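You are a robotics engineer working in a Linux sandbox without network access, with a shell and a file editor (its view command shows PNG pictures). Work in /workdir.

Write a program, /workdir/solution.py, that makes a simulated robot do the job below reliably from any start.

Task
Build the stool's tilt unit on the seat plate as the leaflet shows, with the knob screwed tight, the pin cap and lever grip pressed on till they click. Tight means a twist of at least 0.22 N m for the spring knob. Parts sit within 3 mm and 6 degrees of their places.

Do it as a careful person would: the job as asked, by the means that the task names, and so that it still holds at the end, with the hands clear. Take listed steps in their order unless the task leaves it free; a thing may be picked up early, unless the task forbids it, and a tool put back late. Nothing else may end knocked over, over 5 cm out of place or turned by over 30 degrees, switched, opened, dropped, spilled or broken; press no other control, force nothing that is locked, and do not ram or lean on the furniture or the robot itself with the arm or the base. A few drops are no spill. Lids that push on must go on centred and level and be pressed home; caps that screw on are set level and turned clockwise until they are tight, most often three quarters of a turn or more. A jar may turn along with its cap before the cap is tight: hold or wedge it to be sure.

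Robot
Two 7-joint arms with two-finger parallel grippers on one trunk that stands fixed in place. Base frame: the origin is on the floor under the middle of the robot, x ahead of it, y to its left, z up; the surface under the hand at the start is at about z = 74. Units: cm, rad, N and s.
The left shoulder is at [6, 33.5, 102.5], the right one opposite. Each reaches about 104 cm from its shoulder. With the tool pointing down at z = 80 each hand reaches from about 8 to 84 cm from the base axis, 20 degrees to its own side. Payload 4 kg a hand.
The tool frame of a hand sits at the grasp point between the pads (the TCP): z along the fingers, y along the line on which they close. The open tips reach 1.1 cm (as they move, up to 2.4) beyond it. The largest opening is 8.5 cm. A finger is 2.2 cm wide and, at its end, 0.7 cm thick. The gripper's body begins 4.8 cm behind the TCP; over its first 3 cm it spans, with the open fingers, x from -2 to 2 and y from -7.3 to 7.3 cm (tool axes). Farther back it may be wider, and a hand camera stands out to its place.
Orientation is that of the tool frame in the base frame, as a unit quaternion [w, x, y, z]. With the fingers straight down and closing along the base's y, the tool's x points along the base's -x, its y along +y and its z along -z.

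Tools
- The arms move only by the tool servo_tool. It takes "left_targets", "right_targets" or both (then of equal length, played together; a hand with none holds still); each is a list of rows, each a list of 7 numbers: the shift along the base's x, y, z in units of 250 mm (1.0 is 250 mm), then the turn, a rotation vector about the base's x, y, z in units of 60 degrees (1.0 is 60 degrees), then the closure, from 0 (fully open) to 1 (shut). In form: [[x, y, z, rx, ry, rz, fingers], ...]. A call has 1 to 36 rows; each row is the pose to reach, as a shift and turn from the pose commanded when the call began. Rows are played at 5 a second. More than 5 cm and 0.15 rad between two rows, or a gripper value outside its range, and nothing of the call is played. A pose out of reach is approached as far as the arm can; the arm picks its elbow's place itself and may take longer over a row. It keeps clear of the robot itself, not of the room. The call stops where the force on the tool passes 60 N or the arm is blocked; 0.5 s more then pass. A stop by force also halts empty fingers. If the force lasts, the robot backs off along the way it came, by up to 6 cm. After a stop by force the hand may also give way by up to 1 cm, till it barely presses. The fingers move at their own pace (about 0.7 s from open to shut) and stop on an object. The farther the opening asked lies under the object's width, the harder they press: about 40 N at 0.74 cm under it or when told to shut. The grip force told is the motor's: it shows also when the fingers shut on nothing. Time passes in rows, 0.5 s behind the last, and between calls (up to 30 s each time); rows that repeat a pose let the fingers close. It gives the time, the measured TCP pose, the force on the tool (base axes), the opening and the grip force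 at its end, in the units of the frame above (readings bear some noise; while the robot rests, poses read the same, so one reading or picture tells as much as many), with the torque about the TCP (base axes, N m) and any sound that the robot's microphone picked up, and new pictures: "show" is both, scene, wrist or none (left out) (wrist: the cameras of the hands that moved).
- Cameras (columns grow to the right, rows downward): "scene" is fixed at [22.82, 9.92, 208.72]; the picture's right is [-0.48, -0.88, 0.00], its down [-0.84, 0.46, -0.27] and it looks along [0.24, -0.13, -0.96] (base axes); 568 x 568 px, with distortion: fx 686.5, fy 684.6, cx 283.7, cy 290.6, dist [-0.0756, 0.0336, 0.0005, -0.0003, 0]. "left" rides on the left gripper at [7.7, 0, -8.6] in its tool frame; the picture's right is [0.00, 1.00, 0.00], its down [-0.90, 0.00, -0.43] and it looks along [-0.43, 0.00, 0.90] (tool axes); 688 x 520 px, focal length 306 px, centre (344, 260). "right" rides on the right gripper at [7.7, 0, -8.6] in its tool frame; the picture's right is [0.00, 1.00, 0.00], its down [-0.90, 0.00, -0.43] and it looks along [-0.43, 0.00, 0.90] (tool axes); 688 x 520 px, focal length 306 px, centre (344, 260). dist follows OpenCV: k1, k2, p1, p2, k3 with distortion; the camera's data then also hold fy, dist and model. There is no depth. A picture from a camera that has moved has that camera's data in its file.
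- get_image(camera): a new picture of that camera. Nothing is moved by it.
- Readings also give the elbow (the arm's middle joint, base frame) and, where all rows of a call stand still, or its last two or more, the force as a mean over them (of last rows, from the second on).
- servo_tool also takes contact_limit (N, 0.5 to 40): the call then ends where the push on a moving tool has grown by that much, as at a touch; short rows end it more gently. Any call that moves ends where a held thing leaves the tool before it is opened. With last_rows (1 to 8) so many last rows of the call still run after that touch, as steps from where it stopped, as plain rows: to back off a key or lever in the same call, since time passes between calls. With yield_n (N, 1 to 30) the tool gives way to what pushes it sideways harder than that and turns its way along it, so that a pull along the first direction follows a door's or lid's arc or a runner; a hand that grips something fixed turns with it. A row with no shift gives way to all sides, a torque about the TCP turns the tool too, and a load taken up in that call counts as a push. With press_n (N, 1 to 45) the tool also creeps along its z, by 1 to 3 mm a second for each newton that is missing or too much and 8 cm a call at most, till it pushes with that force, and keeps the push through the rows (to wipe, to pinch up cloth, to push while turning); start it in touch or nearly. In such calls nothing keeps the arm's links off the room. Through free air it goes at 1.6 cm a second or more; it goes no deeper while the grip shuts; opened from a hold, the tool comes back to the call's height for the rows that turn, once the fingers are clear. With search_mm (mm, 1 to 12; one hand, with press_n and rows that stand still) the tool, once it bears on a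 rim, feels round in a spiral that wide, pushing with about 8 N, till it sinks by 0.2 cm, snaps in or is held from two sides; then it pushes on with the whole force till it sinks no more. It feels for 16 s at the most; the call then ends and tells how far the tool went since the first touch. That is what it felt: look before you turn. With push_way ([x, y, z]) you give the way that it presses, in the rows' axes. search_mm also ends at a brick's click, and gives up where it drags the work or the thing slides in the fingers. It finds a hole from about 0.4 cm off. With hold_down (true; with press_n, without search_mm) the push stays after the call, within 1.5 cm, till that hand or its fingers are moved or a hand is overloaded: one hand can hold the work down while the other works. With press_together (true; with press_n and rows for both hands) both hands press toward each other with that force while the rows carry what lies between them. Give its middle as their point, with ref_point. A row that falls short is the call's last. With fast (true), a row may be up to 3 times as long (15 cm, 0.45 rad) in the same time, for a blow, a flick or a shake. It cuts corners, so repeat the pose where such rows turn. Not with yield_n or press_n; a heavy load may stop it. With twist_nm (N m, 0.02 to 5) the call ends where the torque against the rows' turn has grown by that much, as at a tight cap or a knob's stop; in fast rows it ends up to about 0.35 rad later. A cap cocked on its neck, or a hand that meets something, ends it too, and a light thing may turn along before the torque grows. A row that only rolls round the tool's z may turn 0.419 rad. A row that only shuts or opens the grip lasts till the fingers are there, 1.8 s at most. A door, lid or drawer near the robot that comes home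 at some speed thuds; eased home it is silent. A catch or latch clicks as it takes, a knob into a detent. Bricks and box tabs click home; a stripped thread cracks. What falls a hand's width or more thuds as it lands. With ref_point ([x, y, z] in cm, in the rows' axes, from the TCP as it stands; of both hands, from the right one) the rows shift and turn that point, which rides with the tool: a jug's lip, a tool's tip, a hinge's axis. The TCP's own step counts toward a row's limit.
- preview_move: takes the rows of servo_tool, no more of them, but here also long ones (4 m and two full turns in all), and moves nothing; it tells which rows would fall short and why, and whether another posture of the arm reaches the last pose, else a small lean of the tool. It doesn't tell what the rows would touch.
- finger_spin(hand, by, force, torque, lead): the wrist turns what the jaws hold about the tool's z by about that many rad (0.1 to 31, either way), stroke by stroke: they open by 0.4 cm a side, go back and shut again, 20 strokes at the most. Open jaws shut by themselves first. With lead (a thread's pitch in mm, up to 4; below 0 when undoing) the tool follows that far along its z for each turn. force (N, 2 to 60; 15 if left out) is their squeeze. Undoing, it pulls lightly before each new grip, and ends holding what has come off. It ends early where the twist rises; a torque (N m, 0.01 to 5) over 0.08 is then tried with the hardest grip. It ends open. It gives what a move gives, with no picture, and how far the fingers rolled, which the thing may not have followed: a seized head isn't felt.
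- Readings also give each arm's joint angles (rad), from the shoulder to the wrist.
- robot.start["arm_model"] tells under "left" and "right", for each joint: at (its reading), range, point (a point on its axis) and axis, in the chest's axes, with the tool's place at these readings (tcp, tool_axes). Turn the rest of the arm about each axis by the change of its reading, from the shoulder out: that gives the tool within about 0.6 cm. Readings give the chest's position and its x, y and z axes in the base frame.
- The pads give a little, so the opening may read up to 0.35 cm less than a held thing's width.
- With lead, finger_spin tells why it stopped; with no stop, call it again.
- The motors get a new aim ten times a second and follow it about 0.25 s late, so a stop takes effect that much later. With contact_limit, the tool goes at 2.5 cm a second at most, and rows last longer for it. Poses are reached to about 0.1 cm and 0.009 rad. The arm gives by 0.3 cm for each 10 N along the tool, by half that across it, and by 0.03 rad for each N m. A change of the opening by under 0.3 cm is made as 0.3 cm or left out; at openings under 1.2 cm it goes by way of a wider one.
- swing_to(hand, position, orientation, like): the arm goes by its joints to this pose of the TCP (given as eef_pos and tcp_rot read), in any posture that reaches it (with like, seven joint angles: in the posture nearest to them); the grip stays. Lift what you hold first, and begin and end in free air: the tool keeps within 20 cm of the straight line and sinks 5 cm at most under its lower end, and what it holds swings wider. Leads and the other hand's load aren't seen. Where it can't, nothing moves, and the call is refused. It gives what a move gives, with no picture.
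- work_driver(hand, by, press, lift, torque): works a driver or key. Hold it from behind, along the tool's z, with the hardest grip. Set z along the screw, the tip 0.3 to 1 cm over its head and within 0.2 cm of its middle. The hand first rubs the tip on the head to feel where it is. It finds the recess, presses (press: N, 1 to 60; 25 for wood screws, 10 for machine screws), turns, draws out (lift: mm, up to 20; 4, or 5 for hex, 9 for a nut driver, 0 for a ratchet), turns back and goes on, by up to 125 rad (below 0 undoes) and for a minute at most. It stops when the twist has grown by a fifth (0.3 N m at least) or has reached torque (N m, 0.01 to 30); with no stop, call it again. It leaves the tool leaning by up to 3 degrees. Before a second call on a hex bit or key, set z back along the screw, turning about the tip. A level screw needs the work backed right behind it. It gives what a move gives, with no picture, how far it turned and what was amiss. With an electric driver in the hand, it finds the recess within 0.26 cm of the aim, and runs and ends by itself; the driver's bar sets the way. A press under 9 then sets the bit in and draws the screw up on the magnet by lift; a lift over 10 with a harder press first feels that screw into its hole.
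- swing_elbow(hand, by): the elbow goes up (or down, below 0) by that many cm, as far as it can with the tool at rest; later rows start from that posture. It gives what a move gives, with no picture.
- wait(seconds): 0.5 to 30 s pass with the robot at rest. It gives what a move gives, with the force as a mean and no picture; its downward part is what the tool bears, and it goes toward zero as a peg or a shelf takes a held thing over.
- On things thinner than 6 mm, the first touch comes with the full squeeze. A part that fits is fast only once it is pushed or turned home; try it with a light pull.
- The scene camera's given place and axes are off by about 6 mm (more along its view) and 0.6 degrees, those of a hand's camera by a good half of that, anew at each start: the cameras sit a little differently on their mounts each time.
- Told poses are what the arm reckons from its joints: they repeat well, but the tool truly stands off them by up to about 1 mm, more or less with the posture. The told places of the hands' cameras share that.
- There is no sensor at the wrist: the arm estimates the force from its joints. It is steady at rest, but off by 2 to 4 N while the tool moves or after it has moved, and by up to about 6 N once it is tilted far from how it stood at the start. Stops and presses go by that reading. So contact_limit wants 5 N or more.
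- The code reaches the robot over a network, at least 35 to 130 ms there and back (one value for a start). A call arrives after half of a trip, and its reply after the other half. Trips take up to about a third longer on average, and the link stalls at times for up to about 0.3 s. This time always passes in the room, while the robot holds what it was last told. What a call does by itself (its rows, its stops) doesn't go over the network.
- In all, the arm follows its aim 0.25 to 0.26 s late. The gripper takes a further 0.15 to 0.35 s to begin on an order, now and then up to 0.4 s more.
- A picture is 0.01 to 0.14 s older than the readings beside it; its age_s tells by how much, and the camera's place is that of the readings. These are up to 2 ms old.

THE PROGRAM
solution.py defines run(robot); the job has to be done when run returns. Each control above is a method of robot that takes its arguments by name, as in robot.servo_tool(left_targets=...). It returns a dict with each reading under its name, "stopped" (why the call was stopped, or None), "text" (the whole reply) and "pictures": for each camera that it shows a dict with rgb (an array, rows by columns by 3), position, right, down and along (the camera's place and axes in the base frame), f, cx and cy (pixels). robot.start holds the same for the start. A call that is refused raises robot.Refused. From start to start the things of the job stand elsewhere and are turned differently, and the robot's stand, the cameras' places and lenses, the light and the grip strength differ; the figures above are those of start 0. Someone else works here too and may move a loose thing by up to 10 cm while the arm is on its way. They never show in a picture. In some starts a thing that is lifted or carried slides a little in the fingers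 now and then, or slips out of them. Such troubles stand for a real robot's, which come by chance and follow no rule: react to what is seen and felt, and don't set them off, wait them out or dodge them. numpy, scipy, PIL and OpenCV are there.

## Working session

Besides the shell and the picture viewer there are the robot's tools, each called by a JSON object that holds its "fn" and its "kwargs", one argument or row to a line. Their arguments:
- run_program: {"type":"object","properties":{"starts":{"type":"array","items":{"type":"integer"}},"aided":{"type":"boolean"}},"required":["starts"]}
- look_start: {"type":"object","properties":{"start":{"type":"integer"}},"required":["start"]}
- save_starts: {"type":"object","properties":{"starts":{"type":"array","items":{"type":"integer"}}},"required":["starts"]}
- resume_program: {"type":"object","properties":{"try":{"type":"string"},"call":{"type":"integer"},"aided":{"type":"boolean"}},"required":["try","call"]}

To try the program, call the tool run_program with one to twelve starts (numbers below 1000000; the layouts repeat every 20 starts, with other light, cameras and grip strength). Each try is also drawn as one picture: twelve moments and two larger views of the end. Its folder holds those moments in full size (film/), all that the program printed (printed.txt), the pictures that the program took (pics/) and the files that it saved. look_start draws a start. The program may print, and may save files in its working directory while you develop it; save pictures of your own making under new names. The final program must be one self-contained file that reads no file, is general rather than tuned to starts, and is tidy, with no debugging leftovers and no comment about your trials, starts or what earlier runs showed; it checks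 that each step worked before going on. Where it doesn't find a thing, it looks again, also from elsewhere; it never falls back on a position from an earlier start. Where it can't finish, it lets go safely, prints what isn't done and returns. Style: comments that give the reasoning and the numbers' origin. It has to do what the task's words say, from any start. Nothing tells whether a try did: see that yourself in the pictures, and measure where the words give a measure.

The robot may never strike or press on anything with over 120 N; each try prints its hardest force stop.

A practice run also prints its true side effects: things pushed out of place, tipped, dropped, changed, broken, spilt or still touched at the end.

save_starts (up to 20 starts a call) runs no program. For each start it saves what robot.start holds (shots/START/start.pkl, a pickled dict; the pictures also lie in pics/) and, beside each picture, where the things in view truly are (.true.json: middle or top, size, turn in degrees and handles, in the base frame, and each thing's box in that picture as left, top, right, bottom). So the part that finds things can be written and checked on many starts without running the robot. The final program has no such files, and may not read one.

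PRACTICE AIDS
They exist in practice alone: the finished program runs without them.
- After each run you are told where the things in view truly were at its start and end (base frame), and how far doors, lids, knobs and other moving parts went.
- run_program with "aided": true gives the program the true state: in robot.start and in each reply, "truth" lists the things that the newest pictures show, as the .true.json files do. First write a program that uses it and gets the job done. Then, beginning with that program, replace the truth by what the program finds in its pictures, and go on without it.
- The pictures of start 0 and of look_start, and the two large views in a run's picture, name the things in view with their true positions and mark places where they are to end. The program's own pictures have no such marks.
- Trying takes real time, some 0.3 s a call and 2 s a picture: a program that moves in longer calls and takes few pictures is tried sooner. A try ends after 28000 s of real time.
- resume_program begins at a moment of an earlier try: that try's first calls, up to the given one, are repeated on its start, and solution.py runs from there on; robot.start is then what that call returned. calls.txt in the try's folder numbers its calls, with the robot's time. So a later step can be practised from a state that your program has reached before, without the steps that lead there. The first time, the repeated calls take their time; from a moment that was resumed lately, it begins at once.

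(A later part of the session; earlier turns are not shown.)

```bash
cd /workdir; cat src/b_arm.py src/c_view.py
```

```text
# ---------------------------------------------------------------- arms and hands
# Link lengths follow from robot.start["arm_model"]; the small offsets between the axes are left out,
# since the model serves only to choose poses and postures.

SHOULDER, UPPER_ARM, FOREARM, WRIST = np.array([6, 33.5, 102.5]), 42.1, 31.45, 30.95
POINTING_DOWN = np.diag([-1.0, 1, -1])
OPEN = 8.5
CAMERA = pose([7.68, 0, -8.56], turn([0, -rad(25.5), 0]) @ turn([0, 0, np.pi / 2]))  # in the tool frame


def aimed(yaw, lean_x=0, lean_y=0):
    """A tool that points down, is turned by yaw and leans its tips toward +x and +y (degrees)."""
    return turn(rad([lean_y, -lean_x, 0])) @ turn([0, 0, rad(yaw)]) @ POINTING_DOWN


def mirrored(hand, T):
    M = np.diag([1, SIDE[hand], 1, 1])
    return M @ T @ M


def tool_at(hand, q):
    R, p = np.eye(3), SHOULDER
    for roll, bend, length in ((-q[0], q[1], UPPER_ARM), (q[2], q[3], FOREARM), (q[4], q[5], WRIST)):
        R = R @ turn(roll * UP) @ turn(bend * EY)
        p = p + length * R[:, 2]
    return mirrored(hand, pose(p, R @ turn((q[6] + np.pi) * UP)))


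def posture(hand, T):
    """The best elbow-up joint angles for a tool pose, and their strain: under 1 is easy, over 6 too hard."""
    T = mirrored(hand, T)
    z = T[:3, 2]
    wrist = T[:3, 3] - WRIST * z - SHOULDER
    reach = norm(wrist)
    if not 30 < reach < UPPER_ARM + FOREARM - 0.1:
        return None, np.inf
    w = wrist / reach
    out = unit(np.cross(UP, w))
    swivel = rad(np.arange(0, 61, 10))[:, None]
    c = (UPPER_ARM ** 2 + reach ** 2 - FOREARM ** 2) / (2 * UPPER_ARM * reach)
    upper = c * w + np.sqrt(1 - c * c) * (np.cos(swivel) * np.cross(w, out) + np.sin(swivel) * out)
    fore = (wrist - UPPER_ARM * upper) / FOREARM
    a2, a4, a6 = unit(np.cross(UP, upper)), unit(np.cross(upper, fore)), unit(np.cross(fore, z))
    about = lambda axis, a, b: np.arctan2((np.cross(a, b) * axis).sum(-1), (a * b).sum(-1))
    q = np.c_[-np.arctan2(upper[:, 1], upper[:, 0]), np.arccos(upper[:, 2]), about(upper, a2, a4),
              about(a4, upper, fore), about(fore, a4, a6), about(a6, fore, z), about(z, a6, -T[:3, 1])]
    # Joints 4, 6 and 7 end at 2.53, 2.04 and 3.05; a straight elbow or wrist is singular.
    excess = np.c_[(abs(q[:, 6]) - 2.6) / 0.17, (0.65 - q[:, 5]) / 0.15, (q[:, 5] - 1.7) / 0.12,
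                   (0.7 - q[:, 3]) / 0.2, (q[:, 3] - 2.1) / 0.15, (abs(q[:, 4]) - 1.5) / 0.4]
    strain = (np.maximum(excess, 0) ** 2).sum(1) + (swivel[:, 0] - 0.4) ** 2
    return q[strain.argmin()], strain.min()


def fingertip(width):
    """How far the tips reach beyond the TCP: they swing on 5.7 cm links, from 1.1 to 2.4."""
    return 1.1 + np.sqrt(5.7 ** 2 - (width / 2 - 0.6) ** 2) - np.sqrt(5.7 ** 2 - (OPEN / 2 - 0.6) ** 2)


class Gripper:
    """The hand at one opening, as convex blocks in the tool frame, measured with the other hand's camera."""
    known = {}

    def __init__(self, width):
        t, y = fingertip(width), width / 2
        slab = lambda x0, x1, outline: np.array([(x, a, b) for x in (x0, x1) for a, b in outline])
        box = lambda x0, x1, y, z0, z1: slab(x0, x1, [(-y, z0), (-y, z1), (y, z0), (y, z1)])
        finger = [slab(-1.1, 1.1, [(y, t), (y + 0.75, t), (y + 1.35, t - 0.75), (y + 1.35, t - 3.8), (y, t - 3.8)]),
                  slab(-1.9, 1.9, [(y + 0.3, t - 4), (y + 1.5, t - 4), (2.1, -8.5), (0.7, -8.5)]),
                  slab(-1.5, 1.5, [(y + 1, t - 4), (y + 3.3, t - 4.7), (7.1, -7.2), (6.8, -8.4), (3, -9)])]
        pairs = [block * [1, side, 1] for block in finger for side in (1, -1)]
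        self.blocks = pairs + [slab(-1.5, 1.5, [(-4.2, -8.4), (-1.4, -4.8), (1.4, -4.8), (4.2, -8.4)]),  # palm
                               box(-5.7, -3, 1.8, -12.3, -8.4), box(3, 10, 1.8, -13, -8.3),  # plug, camera
                               box(-3.9, 3.9, 3.9, -35, -10), box(3, 8.3, 4.8, -16.5, -13)]  # wrist
        self.planes = [np.unique(ConvexHull(b).equations.round(6), axis=0) for b in self.blocks]
        self.margins = [0.2] * 2 + [0.55] * 9  # to keep from other things; 0.1 less straight ahead
        self.corners = np.vstack(self.blocks)
        self.lift = np.repeat(self.margins, [len(b) for b in self.blocks]) - 0.1

    @classmethod
    def at(cls, width):
        width = round(float(width), 1)
        if width not in cls.known:
            cls.known[width] = cls(width)
        return cls.known[width]

    def hides(self, X, eye, margin):
        """Which points (tool frame) lie behind the fingers or the palm, grown by margin, as seen from eye."""
        hidden = np.zeros(len(X), bool)
        for planes in self.planes[:7]:
            a, b = (P @ planes[:, :3].T + planes[:, 3] - margin for P in (eye, X))
            t = a / np.where(abs(a - b) < 1e-9, 1e-9, a - b)
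            hidden |= np.where(b < a, t, 0).max(1).clip(0) < np.where(b < a, 1, t).min(1).clip(None, 1)
        return hidden

    def room(self, X):
        """How far the hand can go on along its z till one of the points (tool frame) is within its margin."""
        room, X = 9.0, X[(abs(X[:, 0] - 2.2) < 8.7) & (abs(X[:, 1]) < 8.5) & (X[:, 2] < 7)]
        for block, planes, margin in zip(self.blocks, self.planes, self.margins):
            P = X[((X[:, :2] > block[:, :2].min(0) - margin) & (X[:, :2] < block[:, :2].max(0) + margin)).all(1)]
            if len(P):
                slope = np.where(abs(planes[:, 2]) < 1e-6, 1e-6, planes[:, 2])
                t = (P @ planes[:, :3].T + planes[:, 3] - margin + 0.1 * slope ** 2) / slope
                enter, leave = t[:, slope > 0].max(1), t[:, slope < 0].min(1)
                room = enter[enter < leave].min(initial=room)
        return room


class Arm:
    """One arm's moves. It remembers the pose last commanded, since the rows count from there."""

    def __init__(self, robot, hand):
        self.robot, self.hand = robot, hand
        self.read(robot.start)
        self.aim, self.asked = self.T, self.width
        self.mount = np.zeros(6)  # how the camera truly sits, as a twist from where it is told to sit
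        self.held = self.in_hand = None  # the part in the fingers, and its pose in the tool frame

    def read(self, reply):
        w, x, y, z = reply[self.hand + "_tcp_rot"]
        self.T = pose(reply[self.hand + "_eef_pos"], Rotation.from_quat([x, y, z, w]).as_matrix())
        self.q = np.array(reply[self.hand + "_joint angles"])
        self.width = reply[self.hand + "_gripper_width"]
        self.force = np.array(reply[self.hand + "_wrist_force"])
        self.reply = reply
        return reply

    def rows(self, poses):
        closure = float(np.clip(1 - self.asked / OPEN, 0, 1))
        return [[*((T[:3, 3] - self.aim[:3, 3]) / 25).tolist(),
                 *(rotvec(T[:3, :3] @ self.aim[:3, :3].T) / rad(60)).tolist(), closure] for T in poses]

    def play(self, poses, **options):
        """Runs through the poses; returns why it was stopped, or None."""
        for first in range(0, len(poses), 18):  # 18 rows turn by less than half a turn
            part = poses[first:first + 18]
            self.read(self.robot.servo_tool(**{self.hand + "_targets": self.rows(part)}, **options))
            astray = norm(self.T[:3, 3] - part[-1][:3, 3]) > 0.6
            self.aim = self.T if self.reply["stopped"] or astray or "press_n" in options else part[-1]
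            if self.reply["stopped"]:
                break
        return self.reply["stopped"]

    def line(self, T, pace=3.0, rest=0, **options):
        """Straight to T, at `pace` cm a row, then `rest` rows at a stand."""
        shift, spin = T[:3, 3] - self.aim[:3, 3], rotvec(T[:3, :3] @ self.aim[:3, :3].T)
        n = int(max(norm(shift) / pace, norm(spin) / 0.12)) + 1
        return self.play([pose(self.aim[:3, 3] + shift * k / n, turn(spin * k / n) @ self.aim[:3, :3])
                          for k in range(1, n + 1)] + [T] * rest, **options)

    def nudge(self, by, pace=3.0, **options):
        return self.line(shifted(self.aim, by), pace, **options)

    def grip(self, width):
        self.asked = width
        self.play([self.aim] * 3)

    def swing_to(self, T):
        q, _ = posture(self.hand, T)
        x, y, z, w = Rotation.from_matrix(T[:3, :3]).as_quat().tolist()
        self.read(self.robot.swing_to(hand=self.hand, position=T[:3, 3].tolist(), orientation=[w, x, y, z],
                                      like=q.tolist()))
        self.aim = self.T if self.reply["stopped"] else T


# ---------------------------------------------------------------- pictures

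class View:
    """One picture of a hand camera, with the camera's pose and the hand that hides some of it."""

    def __init__(self, picture, hand, width, mount):
        self.rgb, self.hand, self.gripper = picture["rgb"], hand, Gripper.at(width)
        self.f = np.array([picture["f"], picture.get("fy", picture["f"])])
        self.centre = np.array([picture["cx"], picture["cy"]]) - 0.5
        if "dist" in picture:
            K = np.array([[self.f[0], 0, self.centre[0]], [0, self.f[1], self.centre[1]], [0, 0, 1]])
            self.rgb = cv2.undistort(self.rgb, K, np.array(picture["dist"], float))
        self.smooth = cv2.GaussianBlur(self.rgb.astype("f4"), (0, 0), 0.7)
        u, _, vt = np.linalg.svd(np.array([picture[k] for k in ("right", "down", "along")]).T)
        self.told = pose(picture["position"], u @ vt)
        self.told_tool = self.told @ inv(CAMERA)
        self.mount, self.error = mount, np.zeros(6)  # the camera's own offset, and the arm's at this pose
        self.maps = {}
        self.place()

    def place(self):
        self.T = self.told @ twist(self.error) @ twist(self.mount)
        self.tool = self.told @ twist(self.error) @ inv(CAMERA)
        self.back, self.eye = inv(self.T), self.T[:3, 3]

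    def pixel(self, X):
        Y = apply(self.back, X)
        return Y[..., :2] / np.maximum(Y[..., 2:], 1) * self.f + self.centre

    def inside(self, uv):
        return ((uv > 2) & (uv < np.array(self.rgb.shape[1::-1]) - 3)).all(-1)

    def sees(self, X, others=(), margin=0.15):
        to_tool = inv(self.tool)
        seen = self.inside(self.pixel(X)) & ~self.gripper.hides(apply(to_tool, X), apply(to_tool, self.eye), margin)
        for body in others:
            seen[seen] = ~body.hides(X[seen], self.eye)
        return seen

    def match(self, body, reach, others=()):
        """Looks for each visible edge of the body within `reach` pixels to both sides of where it should be."""
        E, contour = body.shape.outline(apply(inv(body.T), self.eye))
        X = apply(body.T, E[:, :3])
        seen = self.sees(X, [b for b in others if b is not body])
        if seen.sum() < 6:
            return None
        E, contour, X = E[seen], contour[seen], X[seen]
        uv = self.pixel(X)
        tangent = (self.pixel(X + 0.01 * E[:, 3:6] @ body.T[:3, :3].T) - uv) / 0.01
        length, tangent = norm(tangent, axis=1) * E[:, 12], unit(tangent)
        normal = tangent[:, ::-1] * [-1, 1]
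        offsets = np.arange(-reach - 1.5, reach + 1.6, 0.5)
        across = uv[:, None] + offsets[:, None] * normal[:, None]
        colour = sum(cv2.remap(self.smooth, (across + k * tangent[:, None]).astype("f4"), None, cv2.INTER_LINEAR,
                               borderMode=cv2.BORDER_REPLICATE) for k in (-1, 0, 1)) / 3
        slope = norm(colour[:, 2:] - colour[:, :-2], axis=2)
        before, here, after, offsets = slope[:, :-2], slope[:, 1:-1], slope[:, 2:], offsets[2:-2]
        merit = ((here >= before) & (here > after)) * np.sqrt(here) * np.exp(-(offsets / reach) ** 2)
        best = np.arange(len(X)), merit.argmax(1)
        found = merit[best] > 0
        miss = offsets[best[1]] + 0.25 * (after - before)[best] / np.maximum((2 * here - before - after)[best], 1e-6)
        clear = found * here[best] ** 2 / (here[best] ** 2 + 6 ** 2)  # grain gives about 3 levels a pixel
        Y = apply(self.back, X)
        gain = normal * self.f / Y[:, 2:]
        pull = np.c_[gain, -(gain * Y[:, :2]).sum(1) / Y[:, 2]]  # pixels for each cm along the camera's axes
        return dict(X=X, Y=Y, uv=uv, contour=contour, pull=pull, miss=miss * found, clear=clear,
                    share=np.minimum(length, 3) / 3 * np.where(contour, 1, 0.4 * np.sqrt(E[:, 13])))


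ARM_SLACK = np.array([0.06] * 3 + [0.002] * 3)  # the told poses are off by up to 1 mm
MOUNT_SLACK = np.array([0.35, 0.35, 0.6] + [0.007] * 3)  # as told for the hand cameras; more along their view


def adjust(views, bodies, reaches=(4, 3, 2, 1.5, 1.5), others=(), cameras=None, mounts=False):
    """Moves the bodies, within their slack, till their edges lie on those in the pictures.

    With `cameras` (a slack) each picture's pose may give too, and with `mounts` each camera's seat.
    It is a robust Gauss-Newton fit; an edge counts as found to 0.5 pixels.
    """
    starts, others = [b.T.copy() for b in bodies], [*bodies, *others]
    first_view, first_mount = len(bodies), len(bodies) + len(views)
    slot = lambda k: np.arange(6 * k, 6 * k + 6)
    for reach in reaches:
        H, g = np.zeros((6 * first_mount + 12,) * 2), np.zeros(6 * first_mount + 12)

        def prior(k, slack, offset, axes=np.eye(3)):
            A = np.kron(np.eye(2), axes) / slack
            H[np.ix_(slot(k), slot(k))] += A @ A.T
            g[slot(k)] -= A @ A.T @ offset

        for k, (body, start) in enumerate(zip(bodies, starts)):
            prior(k, body.slack, np.r_[body.T[:3, 3] - start[:3, 3], rotvec(body.T[:3, :3] @ start[:3, :3].T)], body.axes)
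        for k, view in enumerate(views):
            prior(first_view + k, *((1e-5, np.zeros(6)) if cameras is None else (cameras, view.error)))
        seats = {view.hand: view.mount for view in views}
        for k, hand in enumerate(HANDS):
            prior(first_mount + k, *((MOUNT_SLACK, seats[hand]) if mounts and hand in seats else (1e-5, np.zeros(6))))
        for (i, body), (k, view) in itertools.product(enumerate(bodies), enumerate(views)):
            m = view.match(body, reach, others)
            if m is not None:
                pull = m["pull"] @ view.T[:3, :3].T
                camera = -np.c_[m["pull"], np.cross(m["Y"], m["pull"])]
                J = np.c_[pull, np.cross(m["X"] - body.T[:3, 3], pull), camera, camera]
                weight = m["share"] * m["clear"] / (1 + (m["miss"] / (0.4 * reach)) ** 2) / 0.5 ** 2
                at = np.r_[slot(i), slot(first_view + k), slot(first_mount + HANDS.index(view.hand))]
                H[np.ix_(at, at)] += J.T @ (J * weight[:, None])
                g[at] += J.T @ (weight * m["miss"])
        x = np.linalg.solve(H, g).reshape(-1, 6)
        for body, dx in zip(bodies, x):
            body.T = pose(body.T[:3, 3] + dx[:3], turn(dx[3:]) @ body.T[:3, :3])
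        for hand in seats if mounts else ():
            seats[hand] += x[first_mount + HANDS.index(hand)]
        for view, dx in zip(views, x[first_view:]):
            view.error += dx
            view.place()


def agreement(views, body, others=()):
    """The share of the body's visible edges that the pictures show within a pixel, and how much edge that is."""
    found = [m for m in (view.match(body, 2, others) for view in views) if m is not None]
    total = sum(m["share"].sum() for m in found)
    good = sum((m["share"] * m["clear"] * np.exp(-(m["miss"] / 1.1) ** 2)).sum() for m in found)
    return good / max(total, 1e-6), total


def find_plate(views, height):
    """The plate's rough pose: where the top view is grey just inside its outline and wooden just outside."""
    cell = 0.4
    grid = np.stack(np.meshgrid(np.arange(35, 105, cell), np.arange(-50, 50, cell), height, indexing="ij"), -1)[:, :, 0]
    total, count = np.zeros(grid.shape[:2], "f4"), np.zeros(grid.shape[:2], "f4")
    for view in views:
        seen = view.sees(grid.reshape(-1, 3), margin=0.6).reshape(total.shape)
        colour = np.log(cv2.remap(view.smooth, view.pixel(grid).astype("f4"), None, cv2.INTER_LINEAR) + 8)
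        blue = colour[..., 2] - colour[..., 0]
        total += seen * step(blue - np.median(blue[seen]) if seen.any() else blue, -0.2, 0.5)
        count += seen
    grey = np.where(count > 0, total / np.maximum(count, 1), 0.4).astype("f4")
    x, y = np.mgrid[-36:37, -36:37] * cell
    best = (-np.inf, None)
    for yaw in rad(np.arange(-30, 31, 2)):
        u, v = x * np.cos(yaw) + y * np.sin(yaw), y * np.cos(yaw) - x * np.sin(yaw)
        sides = []
        for out, along in ((u - 10, v), (-u - 10, v), (v - 8, u), (-v - 8, u)):
            kernel = np.where((abs(out) < 1.5) & (abs(along) < 6.5), -np.sign(out), 0)
            sides.append(cv2.filter2D(grey, -1, (kernel / abs(kernel).sum()).astype("f4")))
        score = np.min(sides, 0) + np.mean(sides, 0)
        if score.max() > best[0]:
            best = score.max(), pose(grid.reshape(-1, 3)[score.argmax()] - SHEET * UP, turn(yaw * UP))
    return best[1]
```

```bash
cd /workdir; cat src/d_find.py src/e_plan.py
```

```text
# ---------------------------------------------------------------- finding the parts

def plane(plate, x, y, z, cell):
    """A level grid of points; the ranges and the height count in the plate's frame."""
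    return apply(plate.T, np.stack(np.meshgrid(np.arange(*x, cell), np.arange(*y, cell), z, indexing="ij"), -1)[:, :, 0])


def sample(image, uv):
    return cv2.remap(image, uv.astype("f4"), None, cv2.INTER_LINEAR)


def paints(view, plate):
    """Maps, from 0 to 1, of where each paint shows. Colours are taken against the board's wood in the
    same picture, which removes the light and the camera's cast; the limits lie between the paints."""
    colour = np.log(view.smooth + 6)
    X = plane(plate, (-18, 21), (-30, 31), 0, 1.0).reshape(-1, 3)
    X = X[view.sees(X, margin=0.5) & (abs(X - plate.T[:3, 3])[:, :2] > [11, 9]).any(1)]
    pixels = sample(colour, view.pixel(X)[None])[0] if len(X) > 20 else colour[::8, ::8].reshape(-1, 3)
    pixels = pixels[np.argsort(pixels[:, 2] - pixels[:, 0])]
    r, light, b = np.moveaxis(colour - np.median(pixels[len(pixels) // 10:len(pixels) // 2], 0), 2, 0).astype("f4")
    red, blue = r - light, b - light
    plain = step(red, 0.25, 0.1) * step(blue, -0.2, -0.05) * step(blue, 0.6, 0.45)
    grey = plain * step(blue, 0.05, 0.17)
    return {"red": step(red, 0.3, 0.55) * step(blue, -0.2, -0.05), "blue": step(blue, 0.42, 0.58),
            "yellow": step(blue, -0.12, -0.3) * step(red, 0.32, 0.2),
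            "black": plain * step(light, -0.4, -0.7) * np.maximum(grey, step(light, -0.9, -1.3)),
            "cloth": step(red, 0.15, 0.3) * step(blue, 0.05, -0.05),
            "pale": grey * step(light, -0.7, -0.3), "mirror": np.maximum(grey, plain * step(light, -0.2, -0.55))}


PAINT = dict(stop="red", cap="blue", spring="yellow", pin="yellow", housing="black", knob="black", grip="black",
             seat="pale", disc="pale", rod="pale", sleeve="mirror")
EITHER_WAY_UP = ("stop", "sleeve", "spring", "disc")


def clues(view, plate, kind, at):
    """Four maps at about 10 pixels a cm near `at`: the edges (as cos and sin of twice their angle), the
    part's paint, and what fingers and leaflet leave free. Also the scale against the picture."""
    level = int(np.clip(round(2 * np.log2(view.f[0] / max(apply(view.back, at)[2], 5) / 10)), 0, 3))
    if "paints" not in view.maps:
        view.maps["paints"] = paints(view, plate)
        v, u = np.mgrid[2:view.rgb.shape[0]:4, 2:view.rgb.shape[1]:4]
        rays = np.dstack([(np.dstack([u, v]) - view.centre) / view.f, np.ones(u.shape)]).reshape(-1, 3)
        free = view.sees(apply(view.T, rays * 20), margin=0.25)
        free &= ~Body(LEAFLET, plate.T).hides(apply(view.T, rays * 90), view.eye)
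        view.maps["free"] = free.reshape(u.shape).astype("f4")
    if (level, PAINT[kind]) not in view.maps:
        scale = 2 ** (-level / 2)
        small = cv2.resize(view.smooth, None, fx=scale, fy=scale, interpolation=cv2.INTER_AREA)
        fit = lambda image: cv2.resize(image, small.shape[1::-1], interpolation=cv2.INTER_AREA)
        dx, dy = (cv2.Sobel(small, -1, *order, scale=1 / 8) for order in ((1, 0), (0, 1)))
        edges = np.dstack([(dx * dx - dy * dy).sum(2), 2 * (dx * dy).sum(2)])
        edges = cv2.GaussianBlur(edges / ((dx * dx + dy * dy).sum(2, keepdims=True) + 9 ** 2), (0, 0), 0.9)
        maps = np.dstack([edges, fit(view.maps["paints"][PAINT[kind]]), np.ones(small.shape[:2], "f4")])
        view.maps[level, PAINT[kind]] = np.pad(maps * fit(view.maps["free"])[..., None], ((1, 1), (1, 1), (0, 0))), scale
    return view.maps[level, PAINT[kind]]


def template_scores(views, plate, kind, T, shifts):
    """How well the part at T, moved by each of the shifts, fits the pictures' edges and paint."""
    shape, centre = SHAPES[kind], T[:3, 3]
    edge, paint, weight, count = np.zeros((4, len(shifts)))
    for view in views:
        maps, scale = clues(view, plate, kind, centre)
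        points, share, inner = shape.sketch(apply(inv(T), view.eye))
        X = apply(T, np.vstack([points[:, :3], points[:, :3] + 0.01 * points[:, 3:], inner]))
        uv, n = (view.pixel(X) + 0.5) * scale + 0.5, len(points)
        tx, ty = unit(uv[n:2 * n] - uv[:n]).T
        moved = (view.pixel(centre + shifts) - view.pixel(centre)) * scale
        got = sample(maps, np.vstack([uv[:n], uv[2 * n:]]).astype("f4") + moved[:, None].astype("f4"))
        edge += got[:, :n, 0] @ (share * (ty * ty - tx * tx)) - got[:, :n, 1] @ (share * 2 * tx * ty)
        weight += got[:, :n, 3] @ share
        paint += got[:, n:, 2].mean(1)
        count += got[:, n:, 3].mean(1)
    return edge / (weight + 0.15) * (0.15 + paint / (count + 0.1))


def attitudes(kind):
    """The ways in which a part may lie, so finely spaced that its rim moves by about 0.7 cm between them."""
    radius = SHAPES[kind].radius
    yaws = lambda tilt: np.linspace(0, 2 * np.pi, int(max(1, 2 * np.pi * max(radius, 1.7) * tilt / 0.7)), endpoint=False)
    if kind == "housing":
        return [turn(yaw * UP) @ turn(roll * EX) for yaw in yaws(1) for roll in rad([0, 90, 180, 270])]
    tilts = [90] if radius > 4 else np.arange(0, 91 if kind in EITHER_WAY_UP else 181, 22.5)
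    return [turn(yaw * UP) @ turn(tilt * EY) for tilt in rad(tilts) for yaw in yaws(np.sin(tilt))]


def best_views(views, X, count):
    """The nearest of the pictures that show most of these points."""
    merit = [view.sees(X).mean() / norm(view.eye - X.mean(0)) for view in views]
    return [views[i] for i in np.argsort(merit)[::-1][:count] if merit[i] > 0]


def quality(views, plate, part, others):
    """From 0 to 1: are the part's edges there, and does it show its paint? Under 0.35 it isn't that part."""
    edges, amount = agreement(views, part, others)
    if part.kind == "rod":  # any long edge looks like the rod, but goes on beyond its ends
        edges -= max(agreement(views, Part("rod", part.T @ pose(z * UP)), others)[0] for z in (-14, 14)) / 2
    painted = []
    for view in views:
        clues(view, plate, part.kind, part.T[:3, 3])
        X = apply(part.T, part.shape.sketch(apply(inv(part.T), view.eye))[2])
        X = X[view.sees(X, [b for b in others if b is not part])]
        if len(X):
            painted.extend(sample(view.maps["paints"][PAINT[part.kind]], view.pixel(X)[None])[0])
    return edges * step(amount, 0, 12) * step(np.mean(painted or 0), 0.1, 0.65)


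def ground(plate, X):
    """The height of what lies under these points: the table, the board or the plate's sheet."""
    Y = apply(inv(plate.T), X)[..., :2]
    on_board, on_plate = ((Y > BOARD[0]) & (Y < BOARD[1])).all(-1), (abs(Y) < [10, 8]).all(-1)
    return plate.T[2, 3] + BOARD_THICK * (on_board - 1.0) + SHEET * on_plate


def oddness(plate, kind, T):
    """A handicap for a slanting part: a small one if its middle hangs over an edge, else a large one."""
    if abs(np.sin(2 * rad(angle(T[:3, 2], UP)))) < 0.15:
        return 0
    under = ground(plate, apply(T, 1.2 * SHAPES[kind].cloud)).max()
    return 0.05 if under > ground(plate, T[:3, 3] + lattice([-0.3, 0.3], [-0.3, 0.3], [0])).min() else 0.15


def fitted(views, plate, kind, T, others, reaches=(5, 4, 3, 2.5, 2, 1.5)):
    """The part fitted from T on. One that stands or lies level stays so (a long one may slope a little),
    and it lies on the ground unless it is clearly higher, on a rest."""
    tilt = 0.25 if oddness(plate, kind, T) else 0.02 if SHAPES[kind].radius > 4 else 0.001
    part = Part(kind, T, (0.4, 0.4, 0.4, tilt, tilt, 0.25))
    adjust(views, [part], reaches[:3], others)
    gap = part.cloud()[:, 2].min() - ground(plate, part.T[:3, 3])
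    if tilt < 0.1 and gap < 0.65:
        part.T[2, 3], part.slack[2] = part.T[2, 3] - gap, 0.01
    adjust(views, [part], reaches[1:], others)
    return part


def right_way_round(views, plate, part, others):
    """Of a part and its twins turned end for end, the one that explains the most edge. Where the pictures
    can't tell, it lies as it is supplied: the way round in which it goes into the unit."""
    def merit(twin):
        share, amount = agreement(views, twin, others)
        return (share - 0.3) * amount * (1.15 if twin.T[2, 2] > 0.5 or twin.T[2, 2] > -0.5 and twin.T[1, 2] > 0.9 else 1)
    axes = () if part.kind in EITHER_WAY_UP else np.eye(3) if part.kind == "housing" else [EX]
    twins, shifts = [part], np.outer(np.arange(-1.2, 1.3, 0.15), part.T[:3, 2])
    for T in (part.T @ pose(R=turn(np.pi * axis)) for axis in axes):
        T = shifted(T, shifts[template_scores(views, plate, part.kind, T, shifts).argmax()])
        twins.append(fitted(views, plate, part.kind, T, others))
    return max(twins, key=merit)


def guesses(views, plate, kind, others):
    """Rough poses of a part: for each attitude, where its paint and its rim show in a view from above.

    That view is the mean of the pictures, laid onto the level of the rim, where they all agree.
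    """
    shape, cell, levels, found = SHAPES[kind], 0.4, {}, {}
    grid = plane(plate, (-26, 36), (-48, 38), 0, cell)
    hull = lambda X: cv2.convexHull(((X @ plate.T[:3, :3])[:, 1::-1] / cell).round().astype("i4"))
    unclaimed = np.ones(grid.shape[:2], "f4")
    for body in others:
        if body is not plate:
            cv2.fillConvexPoly(unclaimed, hull(body.cloud() - grid[0, 0]), 0)
    for R in attitudes(kind):
        X, half = shape.cloud @ R.T, int(shape.radius / cell) + 5
        wide = norm(X[:, :2], axis=1) > 0.9 * norm(X[:, :2], axis=1).max()
        level = max(round(2 * ((X[wide, 2].max() if abs(R[2, 2]) > 0.99 else 0) - X[:, 2].min())) / 2, 1.5 * (shape.radius > 4))
        if level not in levels:
            total = 0
            for view in views:
                maps, scale = clues(view, plate, kind, apply(view.T, [0, 0, 30]))
                got = sample(maps, (view.pixel(grid + level * UP) + 0.5) * scale + 0.5)
                total = total + np.dstack([np.hypot(got[..., 0], got[..., 1]), got[..., 2:]])
            levels[level] = [total[..., k] / (total[..., 2] + 0.2) * unclaimed for k in (0, 1)]
        edge, paint = levels[level]
        inside = cv2.fillConvexPoly(np.zeros((2 * half + 1,) * 2, "f4"), hull(X) + half, 1)
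        rim, around = inside - cv2.erode(inside, None), cv2.dilate(inside, None, iterations=3) - inside
        mean = lambda image, mask: cv2.filter2D(image, -1, mask / mask.sum())
        fit = mean(paint, inside) * (0.1 + mean(edge, rim) - mean(edge, around) + 0.3 * (1 - mean(paint, around)))
        peaks = np.flatnonzero((fit == cv2.dilate(fit, np.ones((9, 9)))) & (fit > 0.02))
        for i in peaks[np.argsort(-fit.flat[peaks])[:12 if abs(R[2, 2]) > 0.99 else 4]]:
            T = pose(grid.reshape(-1, 3)[i] - X[:, 2].min() * UP, R)
            found.setdefault(round(R[2, 2], 2), []).append((fit.flat[i] * (1 - 4 * oddness(plate, kind, T)), T))
    return [T for alike in found.values() for _, T in sorted(alike, key=lambda g: -g[0])[:20 if kind == "housing" else 36]]


def find(views, plate, kind, others):
    """The part of this kind that fits the pictures best, and its quality; `others` are known already."""
    # It may lie on the table, on the board's edge, on the board, or up to 1.3 higher on a rest.
    shifts = lattice(np.arange(-0.8, 0.9, 0.2), np.arange(-0.8, 0.9, 0.2), [-0.9, -0.45, 0, 0.5, 1, 1.3])
    tried, chosen = [], {}
    for T in guesses(views, plate, kind, others):
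        spot = tuple((T[:2, 3] / 2).round())
        if spot not in chosen:
            chosen[spot] = best_views(views, T[:3, 3] + lattice(*[[-1, 1]] * 3) * [1.5, 1.5, 0.5], 5)
        scores = template_scores(chosen[spot], plate, kind, T, shifts)
        tried.append((scores.max() * (1 - 2 * oddness(plate, kind, T)), shifted(T, shifts[scores.argmax()]), chosen[spot]))
    fits = []
    for _, T, seen in sorted(tried, key=lambda t: -t[0]):
        if len(fits) < 5 and all(norm(T[:3, 3] - F[:3, 3]) > 1.5 or abs(T[:3, 2] @ F[:3, 2]) < 0.95 for _, F, _, _ in fits):
            part = fitted(seen, plate, kind, T, others)
            fits.append((quality(seen, plate, part, others) - oddness(plate, kind, part.T), T, part, seen))
    if not fits:
        return None, 0
    score, _, part, seen = max(fits, key=lambda f: f[0])
    return right_way_round(seen, plate, part, others), score


# ---------------------------------------------------------------- choosing grasps and paths

# Where along its own z a part is gripped, and how wide it is there.
ZONES = dict(stop=(-0.42, 0.42, 1.98), housing=(-1.5, 1.5, 5.2), pin=(3.15, 4.25, 1.78), cap=(-0.5, 0.8, 1.78),
             sleeve=(-1.85, 1.85, 3.4), seat=(-0.65, 0.05, 3.78), spring=(-1.8, 1.8, 3.05), disc=(-0.15, 0.15, 3.58),
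             knob=(-1.25, 0.55, 4.55), rod=(-6.5, 1.5, 0.78), grip=(-1.8, 2.05, 1.76))
# The cradles under the parts that are supplied lying: from and to along the part. They are 2.4 wide
# and end 0.3 under its axis. The disc lies on a thin post.
CRADLES = dict(pin=[(2.3, 2.7), (-2.5, -2.1)], rod=[(4.5, 4.9), (-4.5, -4.1)], cap=[(-0.35, 0.65)],
               grip=[(1.05, 1.45), (-1.45, -1.05)])
NARROW, WIDE = 0.8, 2.2  # how much wider than a part the fingers open, in a tight spot and in the open


class Bench:
    """What stands on the table."""

    def __init__(self, plate):
        self.plate, self.leaflet = plate, Body(LEAFLET, plate.T)
        (x0, y0), (x1, y1) = BOARD
        rim = np.vstack([lattice(np.arange(x0, x1, 0.3), [y0, y1], [0]), lattice([x0], np.arange(y0, y1, 0.3), [0])])
        self.fixed = [plate.cloud(), self.leaflet.cloud(), apply(plate.T, rim)]
        self.loose, self.built = [], []

    def bodies(self, but=None):
        return [b for b in [self.plate, self.leaflet, *self.built, *self.loose] if b is not but]

    def points(self, but=None):
        return np.vstack(self.fixed + [b.cloud() for b in self.built + self.loose if b is not but])

    def add_rest(self, part):
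        """Notes the cradles or the post under a part that lies clear of the ground."""
        floor, axis = ground(self.plate, part.T[:3, 3]), part.T[:3, 2]
        if part.cloud()[:, 2].min() > floor + 0.65:
            frame = pose(part.T[:3, 3], np.c_[unit(np.cross(axis, UP)), axis, UP])
            heights = np.linspace(floor - part.T[2, 3], -0.3, 5)
            for a, b in CRADLES.get(part.kind, ()):
                self.fixed.append(apply(frame, lattice(np.linspace(-1.2, 1.2, 9), np.linspace(a, b, 4), heights)))
            if part.kind == "disc":
                self.fixed.append(part.T[:3, 3] + lattice([-0.5, 0.5], [-0.5, 0.5], heights))

    def room(self, X, T, width):
        """How far a hand at T can go on along its z, among the points X and over the ground."""
        hand = Gripper.at(width)
        corners = apply(T, hand.corners)
        above = (corners[:, 2] - ground(self.plate, corners) - hand.lift).min()
        return min(above / max(-T[2, 2], 0.1), hand.room(apply(inv(T), X)))


class Place:
    """Where a part is to go: its pose, the way in and its length, and what suits the hand there.

    A grasp's tilt is the angle from the wrist's direction to the part's z, counted toward the camera.
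    """

    def __init__(self, T, way=-UP, run=1.5, tilt=None, hands=HANDS, strict=False, aside=False):
        self.T, self.way, self.run, self.hands = T, np.array(way, float), run, hands
        self.tilt, self.strict = tilt, strict  # the tilt that the camera likes; strict: no other will do
        self.aside = aside  # the hand keeps to its own side, since the other works opposite


class Plan:
    """A way to move a part: the hand, the part's pose in it, the tool's two poses, and the first opening."""

    def __init__(self, cost, hand, in_hand, pick, drop, opening):
        self.cost, self.hand, self.in_hand, self.pick, self.drop, self.opening = cost, hand, in_hand, pick, drop, opening


def holds(kind, tilt):
    """Grasps at one tilt. For each, the part's pose in the tool frame as the tips just come level with
    it, and the cost of the grip at depths of 0, 0.05, 0.1 ... from there."""
    z0, z1, width = ZONES[kind]
    tip, depths = fingertip(width), np.arange(0, 3.5, 0.05)
    faces = lattice(np.arange(-8, 8.1, 0.25) if kind == "housing" else [0], [0], np.linspace(z0, z1, 41))
    for spin in (0, np.pi) if kind == "housing" else (0,):
        R = turn((np.pi - tilt) * EY) @ turn(spin * UP)
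        x, _, z = (faces @ R.T).T
        middle, half = (x.max() + x.min()) / 2, (x.max() - x.min()) / 2
        for side in middle + np.linspace(-1, 1, 5 + 2 * int(half * 1.5)) * (half + 0.7 - 0.6 * min(half / 2, 1)):
            under = abs(x - side) < 1.05
            first = z[under].min(initial=np.inf)
            inside = np.minimum(1.1 - abs(x[under] - side), depths[:, None] - (z[under] - first))
            if under.any():
                best, length = inside.max(1), (inside > 0.05).sum(1) * (z1 - z0) / 41 / (8 if kind == "housing" else 1)
                cost = 0.3 / np.maximum(best, 0.01) + 2 * step(length / min(z1 - z0, 1.8), 1, 0) ** 2 + 0.1 * abs(side)
                yield pose([-side, 0, tip - first], R), np.where(best > 0.17, cost + 0.15 * depths, np.inf)


def stances(hand, kind, T, G, path):
    """The tool's poses that hold a part at T by G, turned about the part's axis, with their costs; the
    hand has to reach each of the shifts in `path` too."""
    found = []
    for spin in [0] if kind == "housing" else rad(np.arange(0, 360, 15 if abs(T[2, 2]) > 0.8 else 7.5)):
        S = T @ pose(R=turn(spin * UP))
        tool = S @ inv(G)
        lean = angle(tool[:3, 2], -UP)
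        if lean < 63 and abs(tool[2, 1]) < 0.72:
            strain = max(posture(hand, shifted(tool, shift))[1] for shift in path)
            if strain < 6:
                found.append((0.5 * strain + (lean / 50) ** 2 + 3 * tool[2, 1] ** 2, S))
    return sorted(found, key=lambda f: f[0])


def plan_move(bench, part, place, limit=np.inf):
    """The cheapest grasp that suits both where the part lies and where it is to go, or None."""
    kind, width, best = part.kind, ZONES[part.kind][2], None
    points = bench.points(but=part)
    proud = part.shape.cloud[(norm(part.shape.cloud[:, :2], axis=1) > width / 2 + 0.1) & (kind != "housing")]
    around = lambda T: np.vstack([points[norm(points - T[:3, 3], axis=1) < 26], apply(T, proud)])
    here, there = around(part.T), around(place.T)
    run = [-place.way * s for s in (0, place.run, place.run / 2)]
    lying = [part.T] + [part.T @ pose(R=turn(np.pi * EX))] * (kind in EITHER_WAY_UP)
    options = []
    for tilt in [place.tilt] if place.strict else range(-180, 180, 10):
        grips = list(holds(kind, rad(tilt)))
        off = 0 if place.tilt is None else min(abs((tilt - place.tilt + 180) % 360 - 180) / 35, 1.5)
        for hand, T, (G, costs) in itertools.product(place.hands, lying, grips):
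            options.append((off + costs.min(), off, hand, T, G, costs))
    known = {}
    for bound, off, hand, T, G, costs in sorted(options, key=lambda o: o[0]):
        ends = []
        for end, at, path in (("drop", place.T, run[:2]), (id(T), T, [0, 3 * UP])):
            key = hand, end, tuple(G[:3, :3].round(3).flat), round(G[0, 3] / 2)
            if key not in known:
                known[key] = stances(hand, kind, at, G, path) if bound < limit else []
            ends.append(known[key])
            if not known[key]:
                break
        if not ends[-1]:
            continue
        drops, picks = [], []
        for found, stands, other in ((drops, ends[0], ends[1]), (picks, ends[1], ends[0])):
            for cost, S in stands:
                if bound + cost + other[0][0] > limit or any(c <= cost and d >= 0.05 * costs.argmin() for c, d, *_ in found):
                    break
                tool = S @ inv(G)
                if found is drops:
                    y = SIDE[hand] * apply(inv(bench.plate.T) @ tool, Gripper.at(width).corners)[:, 1]
                    if not place.aside or (y > 1.5 - 0.2 * Gripper.at(width).corners[:, 2]).all():
                        depth = min(bench.room(there, shifted(tool, s), w) for s, w in
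                                    [(0, width + NARROW)] + [(s, width) for s in run])
                        found.append((cost, depth, tool))
                else:
                    depth = min(bench.room(here, tool, width + w) for w in (0, NARROW))
                    found.append((cost + 0.7, depth, tool, width + NARROW))
                    found.append((cost, min(depth, bench.room(here, tool, width + WIDE)), tool, width + WIDE))
            if not any(f[1] > 0.17 for f in found):
                break
        for (a, room_a, drop), (b, room_b, pick, opening) in itertools.product(drops, picks):
            k = costs[:max(int(min(room_a, room_b) / 0.05) + 1, 1)].argmin()
            if off + a + b + costs[k] < limit:
                limit, deeper = off + a + b + costs[k], pose(0.05 * k * UP)
                best = Plan(limit, hand, inv(deeper) @ G, pick @ deeper, drop @ deeper, opening)
    return best
```

```bash
cd /workdir; cat src/g_job.py; cat t10.py; cat dev/tools.py dev/rec.py dev/build.sh solution.py; cat dev/mont.py; ls runs
```

```text
class Job:
    def __init__(self, robot):
        self.robot = robot
        self.arms = {hand: Arm(robot, hand) for hand in HANDS}

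    def picture(self, arm):
        reply = self.robot.get_image(camera=arm.hand)
        return View(reply["pictures"][arm.hand], arm.hand, arm.width, arm.mount)

    def look(self, arm, eye, R):
        arm.swing_to(pose(eye - R @ CAMERA[:3, 3], R))
        arm.play([arm.aim] * 2)
        return self.picture(arm)

    def park(self, arm):
        arm.swing_to(pose([40, 42 * SIDE[arm.hand], 102], aimed(30 * SIDE[arm.hand])))

    def calibrate(self):
        self.views = views = []
        plate = None
        self.park(self.arms["right"])
        for arm in self.arms.values():
            s = SIDE[arm.hand]
            if plate is None:
                views.append(self.look(arm, np.array([46, 4, 112]), aimed(10)))
                plate = self.plate = Body(Shape(PLATE.solids[0]), find_plate(views, 74.9 + SHEET), (1, 1, 0.3, 1e-4, 1e-4, 0.05))
                adjust(views, [plate], (12, 8, 6, 4, 3, 2), cameras=MOUNT_SLACK)
            at = lambda x, y, z: apply(plate.T, [x, y * s, z])
            for eye, R in ((at(-20, 22, 32), aimed(10 * s, 0, 0)), (at(-3, 22, 32), aimed(10 * s, 8, 0)),
                           (at(-4, -10, 28), aimed(110 * s, 15, -12 * s)), (at(-2, 16, 27), aimed(240 * s, 15, -15 * s)),
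                           (at(-10, 16, 30), aimed(200 * s, 0, 0))):
                views.append(self.look(arm, eye, R))
            if arm.hand == "left":
                R = aimed(200 * s, 0, 0)
                arm.asked = 0
                arm.line(pose(at(-5, 6, 18), R))
                arm.line(pose(at(-5, 6, SHEET + fingertip(0) + 1.0), R), rest=2)
                stopped = arm.nudge(-2 * UP, 0.15, contact_limit=6)
                self.touch = arm.T[2, 3] - fingertip(0) - SHEET
                print(stopped, self.touch)
                arm.nudge(17 * UP)
                arm.asked = OPEN
                arm.nudge(1 * UP)
                self.park(arm)
        self.solve()

    def solve(self):
        views, plate = self.views, self.plate
        plate.T[2, 3], plate.slack[2] = self.touch, 0.001
        adjust(views, [plate], (20, 16, 12, 8, 6, 4, 3), cameras=ARM_SLACK, mounts=True)
        plate.shape = PLATE
        adjust(views, [plate], (4, 3, 2, 2, 1.5, 1.5), cameras=ARM_SLACK, mounts=True)
        print(plate.T[:3, 3], np.degrees(rotvec(plate.T[:3, :3])), [float(round(agreement([v], plate)[0], 2)) for v in views])
        for arm in self.arms.values():
            print(arm.mount)
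        print(abs(np.array([v.error for v in views])).max(0).round(4))
import sys; sys.path.insert(0,'dev')
from tools import *
from main import *
import time
def bench_of(d):
    views,plate,st=survey(d)
    c=d+'/parts.pkl'
    if not os.path.exists(c):
        others=[plate,Body(LEAFLET,plate.T)]
        for kind in ['housing','stop','stop','stop','cap','spring','pin','knob','grip','disc','seat','rod','sleeve']:
            others.append(find(views,plate,kind,others)[0])
        pickle.dump([(p.kind,p.T) for p in others[2:]],open(c,'wb'))
    b=Bench(plate); b.loose=[Part(k,T) for k,T in pickle.load(open(c,'rb'))]
    for p in b.loose: b.add_rest(p)
    return b,st
def steps(P):
    at=lambda x,y,z,R=np.eye(3): P@pose([x,y,z],R)
    L=P[:3,1]
    return [('stop',Place(at(STUD_X,0,.8),run=11.1,tilt=35)),('stop',Place(at(PEG_X,PEG_Y,.8),tilt=20)),('stop',Place(at(PEG_X,-PEG_Y,.8),tilt=20)),
     ('housing',Place(at(-.5,0,2.8),run=10.1,tilt=10)),
     ('pin',Place(at(0,-.06,2.8,ALONG_Y),-L,8,70,('left',),aside=True)),('cap',Place(at(0,-3.95,2.8,ALONG_Y),L,1.8,-110,('right',),aside=True)),
     ('sleeve',Place(at(3.8,0,4.3),run=2.6,tilt=20)),('seat',Place(at(STUD_X,0,5),run=7.1,tilt=20)),('spring',Place(at(STUD_X,0,7.1),run=6.3,tilt=20)),
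     ('disc',Place(at(STUD_X,0,9.25),run=2.3,tilt=20)),('knob',Place(at(STUD_X,0,10.7),run=2,tilt=0,strict=True)),
     ('rod',Place(at(6.8,-5.4,2.8,ALONG_Y),L,4.8,-100,('right',))),('grip',Place(at(6.8,-12.5,2.8,ALONG_Y),L,2.8,-100,('right',)))]
if __name__=='__main__':
  for d in SURVEYS:
    if d.split('start')[-1] not in sys.argv[1:]: continue
    b,st=bench_of(d); print('start',st,b.plate.T[:2,3])
    for kind,place in steps(b.plate.T):
        t0=time.time()
        cands=[(plan_move(b,p,place),p) for p in b.loose if p.kind==kind]
        pl,p=min(cands,key=lambda c:c[0].cost if c[0] else 99)
        if pl:
            G=pl.in_hand; w=ZONES[kind][2]; zm=np.mean(ZONES[kind][:2]); m=apply(G,[0,0,zm])
            print(f"  {kind:8}{time.time()-t0:4.1f}s cost {pl.cost:.1f} {pl.hand:5} tilt {np.degrees(np.arctan2(G[0,2],-G[2,2])):.0f} mid x {m[0]:.2f} depth {fingertip(w)-m[2]:.2f} open+{pl.opening-w:.1f} lean {angle(pl.pick[:3,2],-UP):.0f}/{angle(pl.drop[:3,2],-UP):.0f} strain {posture(pl.hand,pl.pick)[1]:.1f}/{posture(pl.hand,pl.drop)[1]:.1f}")
        else: print(f"  {kind:8}{time.time()-t0:4.1f}s NONE at",apply(inv(b.plate.T),p.T[:3,3]))
        b.loose.remove(p); b.built.append(Part(kind,place.T))
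import sys,pickle,cv2,numpy as np
sys.path.insert(0,'/workdir/dev')
import main as M
np.set_printoptions(suppress=True,linewidth=200,precision=3)
def overlay(view,bodies,centre=None,half=None,size=500,others=(),flip=True,draw=True):
    """crop round centre (3d) with half size (px); edges drawn"""
    if centre is None: centre=bodies[0].T[:3,3]
    c=view.pixel(np.array(centre,float))
    if half is None: half=1.25*bodies[0].shape.radius*view.f[0]/max(M.apply(view.back,centre)[2],3)
    s=size/(2*half)
    A=np.array([[s,0,size/2-s*c[0]],[0,s,size/2-s*c[1]]])
    im=cv2.warpAffine(view.rgb[...,::-1],A,(size,size),flags=cv2.INTER_CUBIC)
    for b in bodies if draw else ():
        m=view.match(b,2,[*bodies,*others])
        if m is None: continue
        for uv,cl,mi in zip(m['uv'],m['clear'],m['miss']):
            p=A@np.r_[uv,1]; good=cl*np.exp(-(mi/1.1)**2)
            cv2.circle(im,(int(p[0]*8),int(p[1]*8)),8,(0,255,0) if good>0.5 else (255,0,255),-1,cv2.LINE_AA,3)
    return np.ascontiguousarray(im[::-1,::-1]) if flip else im
def sheet(ims,cols,out='pics/a.png',labels=None):
    ims=[i.copy() for i in ims]
    for k,l in enumerate(labels or []): cv2.putText(ims[k],str(l),(4,14),0,0.45,(0,255,255),1)
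    H=max(i.shape[0] for i in ims);W=max(i.shape[1] for i in ims)
    ims=[np.pad(i,((0,H-i.shape[0]),(0,W-i.shape[1]),(0,0))) for i in ims]
    while len(ims)%cols: ims.append(np.zeros_like(ims[0]))
    cv2.imwrite(out,np.vstack([np.hstack(ims[i:i+cols]) for i in range(0,len(ims),cols)]))
import json,glob,os,re
NAMES={'rubber stop':'stop','rocker housing':'housing','pivot pin':'pin','lift sleeve':'sleeve','spring seat':'seat','coil spring':'spring','spring disc':'disc','lever rod':'rod','pin cap':'cap','spring knob':'knob','lever grip':'grip'}
def truth(start):
    out=[]
    for f in glob.glob(f'/workdir/shots/{start%20}/pics/*.true.json'):
        for t in json.load(open(f))['things']:
            if t['name'] in NAMES and not any(o['centre']==t['centre'] for o in out): out.append(dict(t,kind=NAMES[t['name']]))
    return out
def survey(d):
    raws,touch=pickle.load(open(d+'/survey.pkl','rb'))
    c=d+'/cal.pkl'
    if not os.path.exists(c):
        mounts={h:np.zeros(6) for h in M.HANDS}
        views=[M.View(p,h,w,mounts[h]) for p,h,w in raws]
        plate=M.Body(M.Shape(M.PLATE.solids[0]), M.find_plate(views[:1], 75.2), (1, 1, 0.3, 1e-4, 1e-4, 0.05))
        M.adjust(views[:1], [plate], (12, 8, 6, 4, 3, 2), cameras=M.MOUNT_SLACK)
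        plate.T[2, 3], plate.slack[2] = touch, 0.001
        M.adjust(views, [plate], (20, 16, 12, 8, 6, 4, 3), cameras=M.ARM_SLACK, mounts=True)
        plate.shape = M.PLATE
        M.adjust(views, [plate], (4, 3, 2, 2, 1.5, 1.5), cameras=M.ARM_SLACK, mounts=True)
        pickle.dump((mounts,[v.error for v in views],plate.T),open(c,'wb'))
    mounts,errors,T=pickle.load(open(c,'rb'))
    views=[M.View(p,h,w,mounts[h]) for p,h,w in raws]
    for v,e in zip(views,errors): v.error=e; v.place()
    return views,M.Body(M.PLATE,T),int(d.split('start')[-1])
SURVEYS=sorted(glob.glob('/workdir/runs/01[01]_start*'))
"""recording wrapper for development"""
import pickle, numpy as np, time
np.set_printoptions(suppress=True,linewidth=200,precision=3)
class Rec:
    def __init__(s,robot,n0=0):
        s.r=robot; s.start=robot.start; s.Refused=robot.Refused; s.n=n0; s.truth=robot.start.get('truth'); s.log=open('log.txt','w')
    def __getattr__(s,k):
        if k.startswith('__'): raise AttributeError(k)
        f=getattr(s.r,k)
        def g(**kw):
            try: r=f(**kw)
            except s.Refused as e: s.log.write(f'-- REFUSED {k} {e}\n'); raise
            s.n+=1
            if r.get('truth'): s.truth=r['truth']
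            short={a:(f'{len(b)} rows to {np.round(np.array(b[-1])*[25,25,25,60,60,60,1],2).tolist()}' if 'targets' in a else b) for a,b in kw.items()}
            s.log.write(f"## {s.n} {k} {short} stopped={r.get('stopped')}\n{r['text']}\n"); s.log.flush()
            return r
        return g
def hook(M):
    init=M.View.__init__
    def new(s,picture,hand,width,mount):
        init(s,picture,hand,width,mount); s.raw=({k:v for k,v in picture.items()},hand,width)
    M.View.__init__=new
#!/bin/bash
cd /workdir; cat src/[a-z]_*.py > dev/main.py
import sys,pickle; sys.path.insert(0,'/workdir/dev')
import main as M, rec
rec.hook(M)
def run(robot):
    r=rec.Rec(robot); j=M.Job(r); j.calibrate()
    pickle.dump(([v.raw for v in j.views],j.touch),open('survey.pkl','wb'))
import sys,pickle,cv2,numpy as np
# usage: mont.py out cols flip files...
out,cols,flip=sys.argv[1],int(sys.argv[2]),int(sys.argv[3])
ims=[]
for f in sys.argv[4:]:
    im=pickle.load(open(f,'rb'))['rgb'][...,::-1] if f.endswith('pkl') else cv2.imread(f)
    im=np.ascontiguousarray(im[::-1,::-1] if flip else im)
    cv2.putText(im,f.split('/')[-1],(5,15),0,0.5,(0,255,255),1); ims.append(im)
H=max(i.shape[0] for i in ims);W=max(i.shape[1] for i in ims)
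ims=[np.pad(i,((0,H-i.shape[0]),(0,W-i.shape[1]),(0,0))) for i in ims]
while len(ims)%cols: ims.append(np.zeros_like(ims[0]))
cv2.imwrite(out,np.vstack([np.hstack(ims[i:i+cols]) for i in range(0,len(ims),cols)]))
002_start1
003_start0
004_start3
005_start0
006_start6
007_start6
008_start4
009_start4
010_start23
010_start28
010_start35
011_start20
011_start24
011_start27
011_start29
011_start31
011_start33
011_start34
011_start36
011_start38
```

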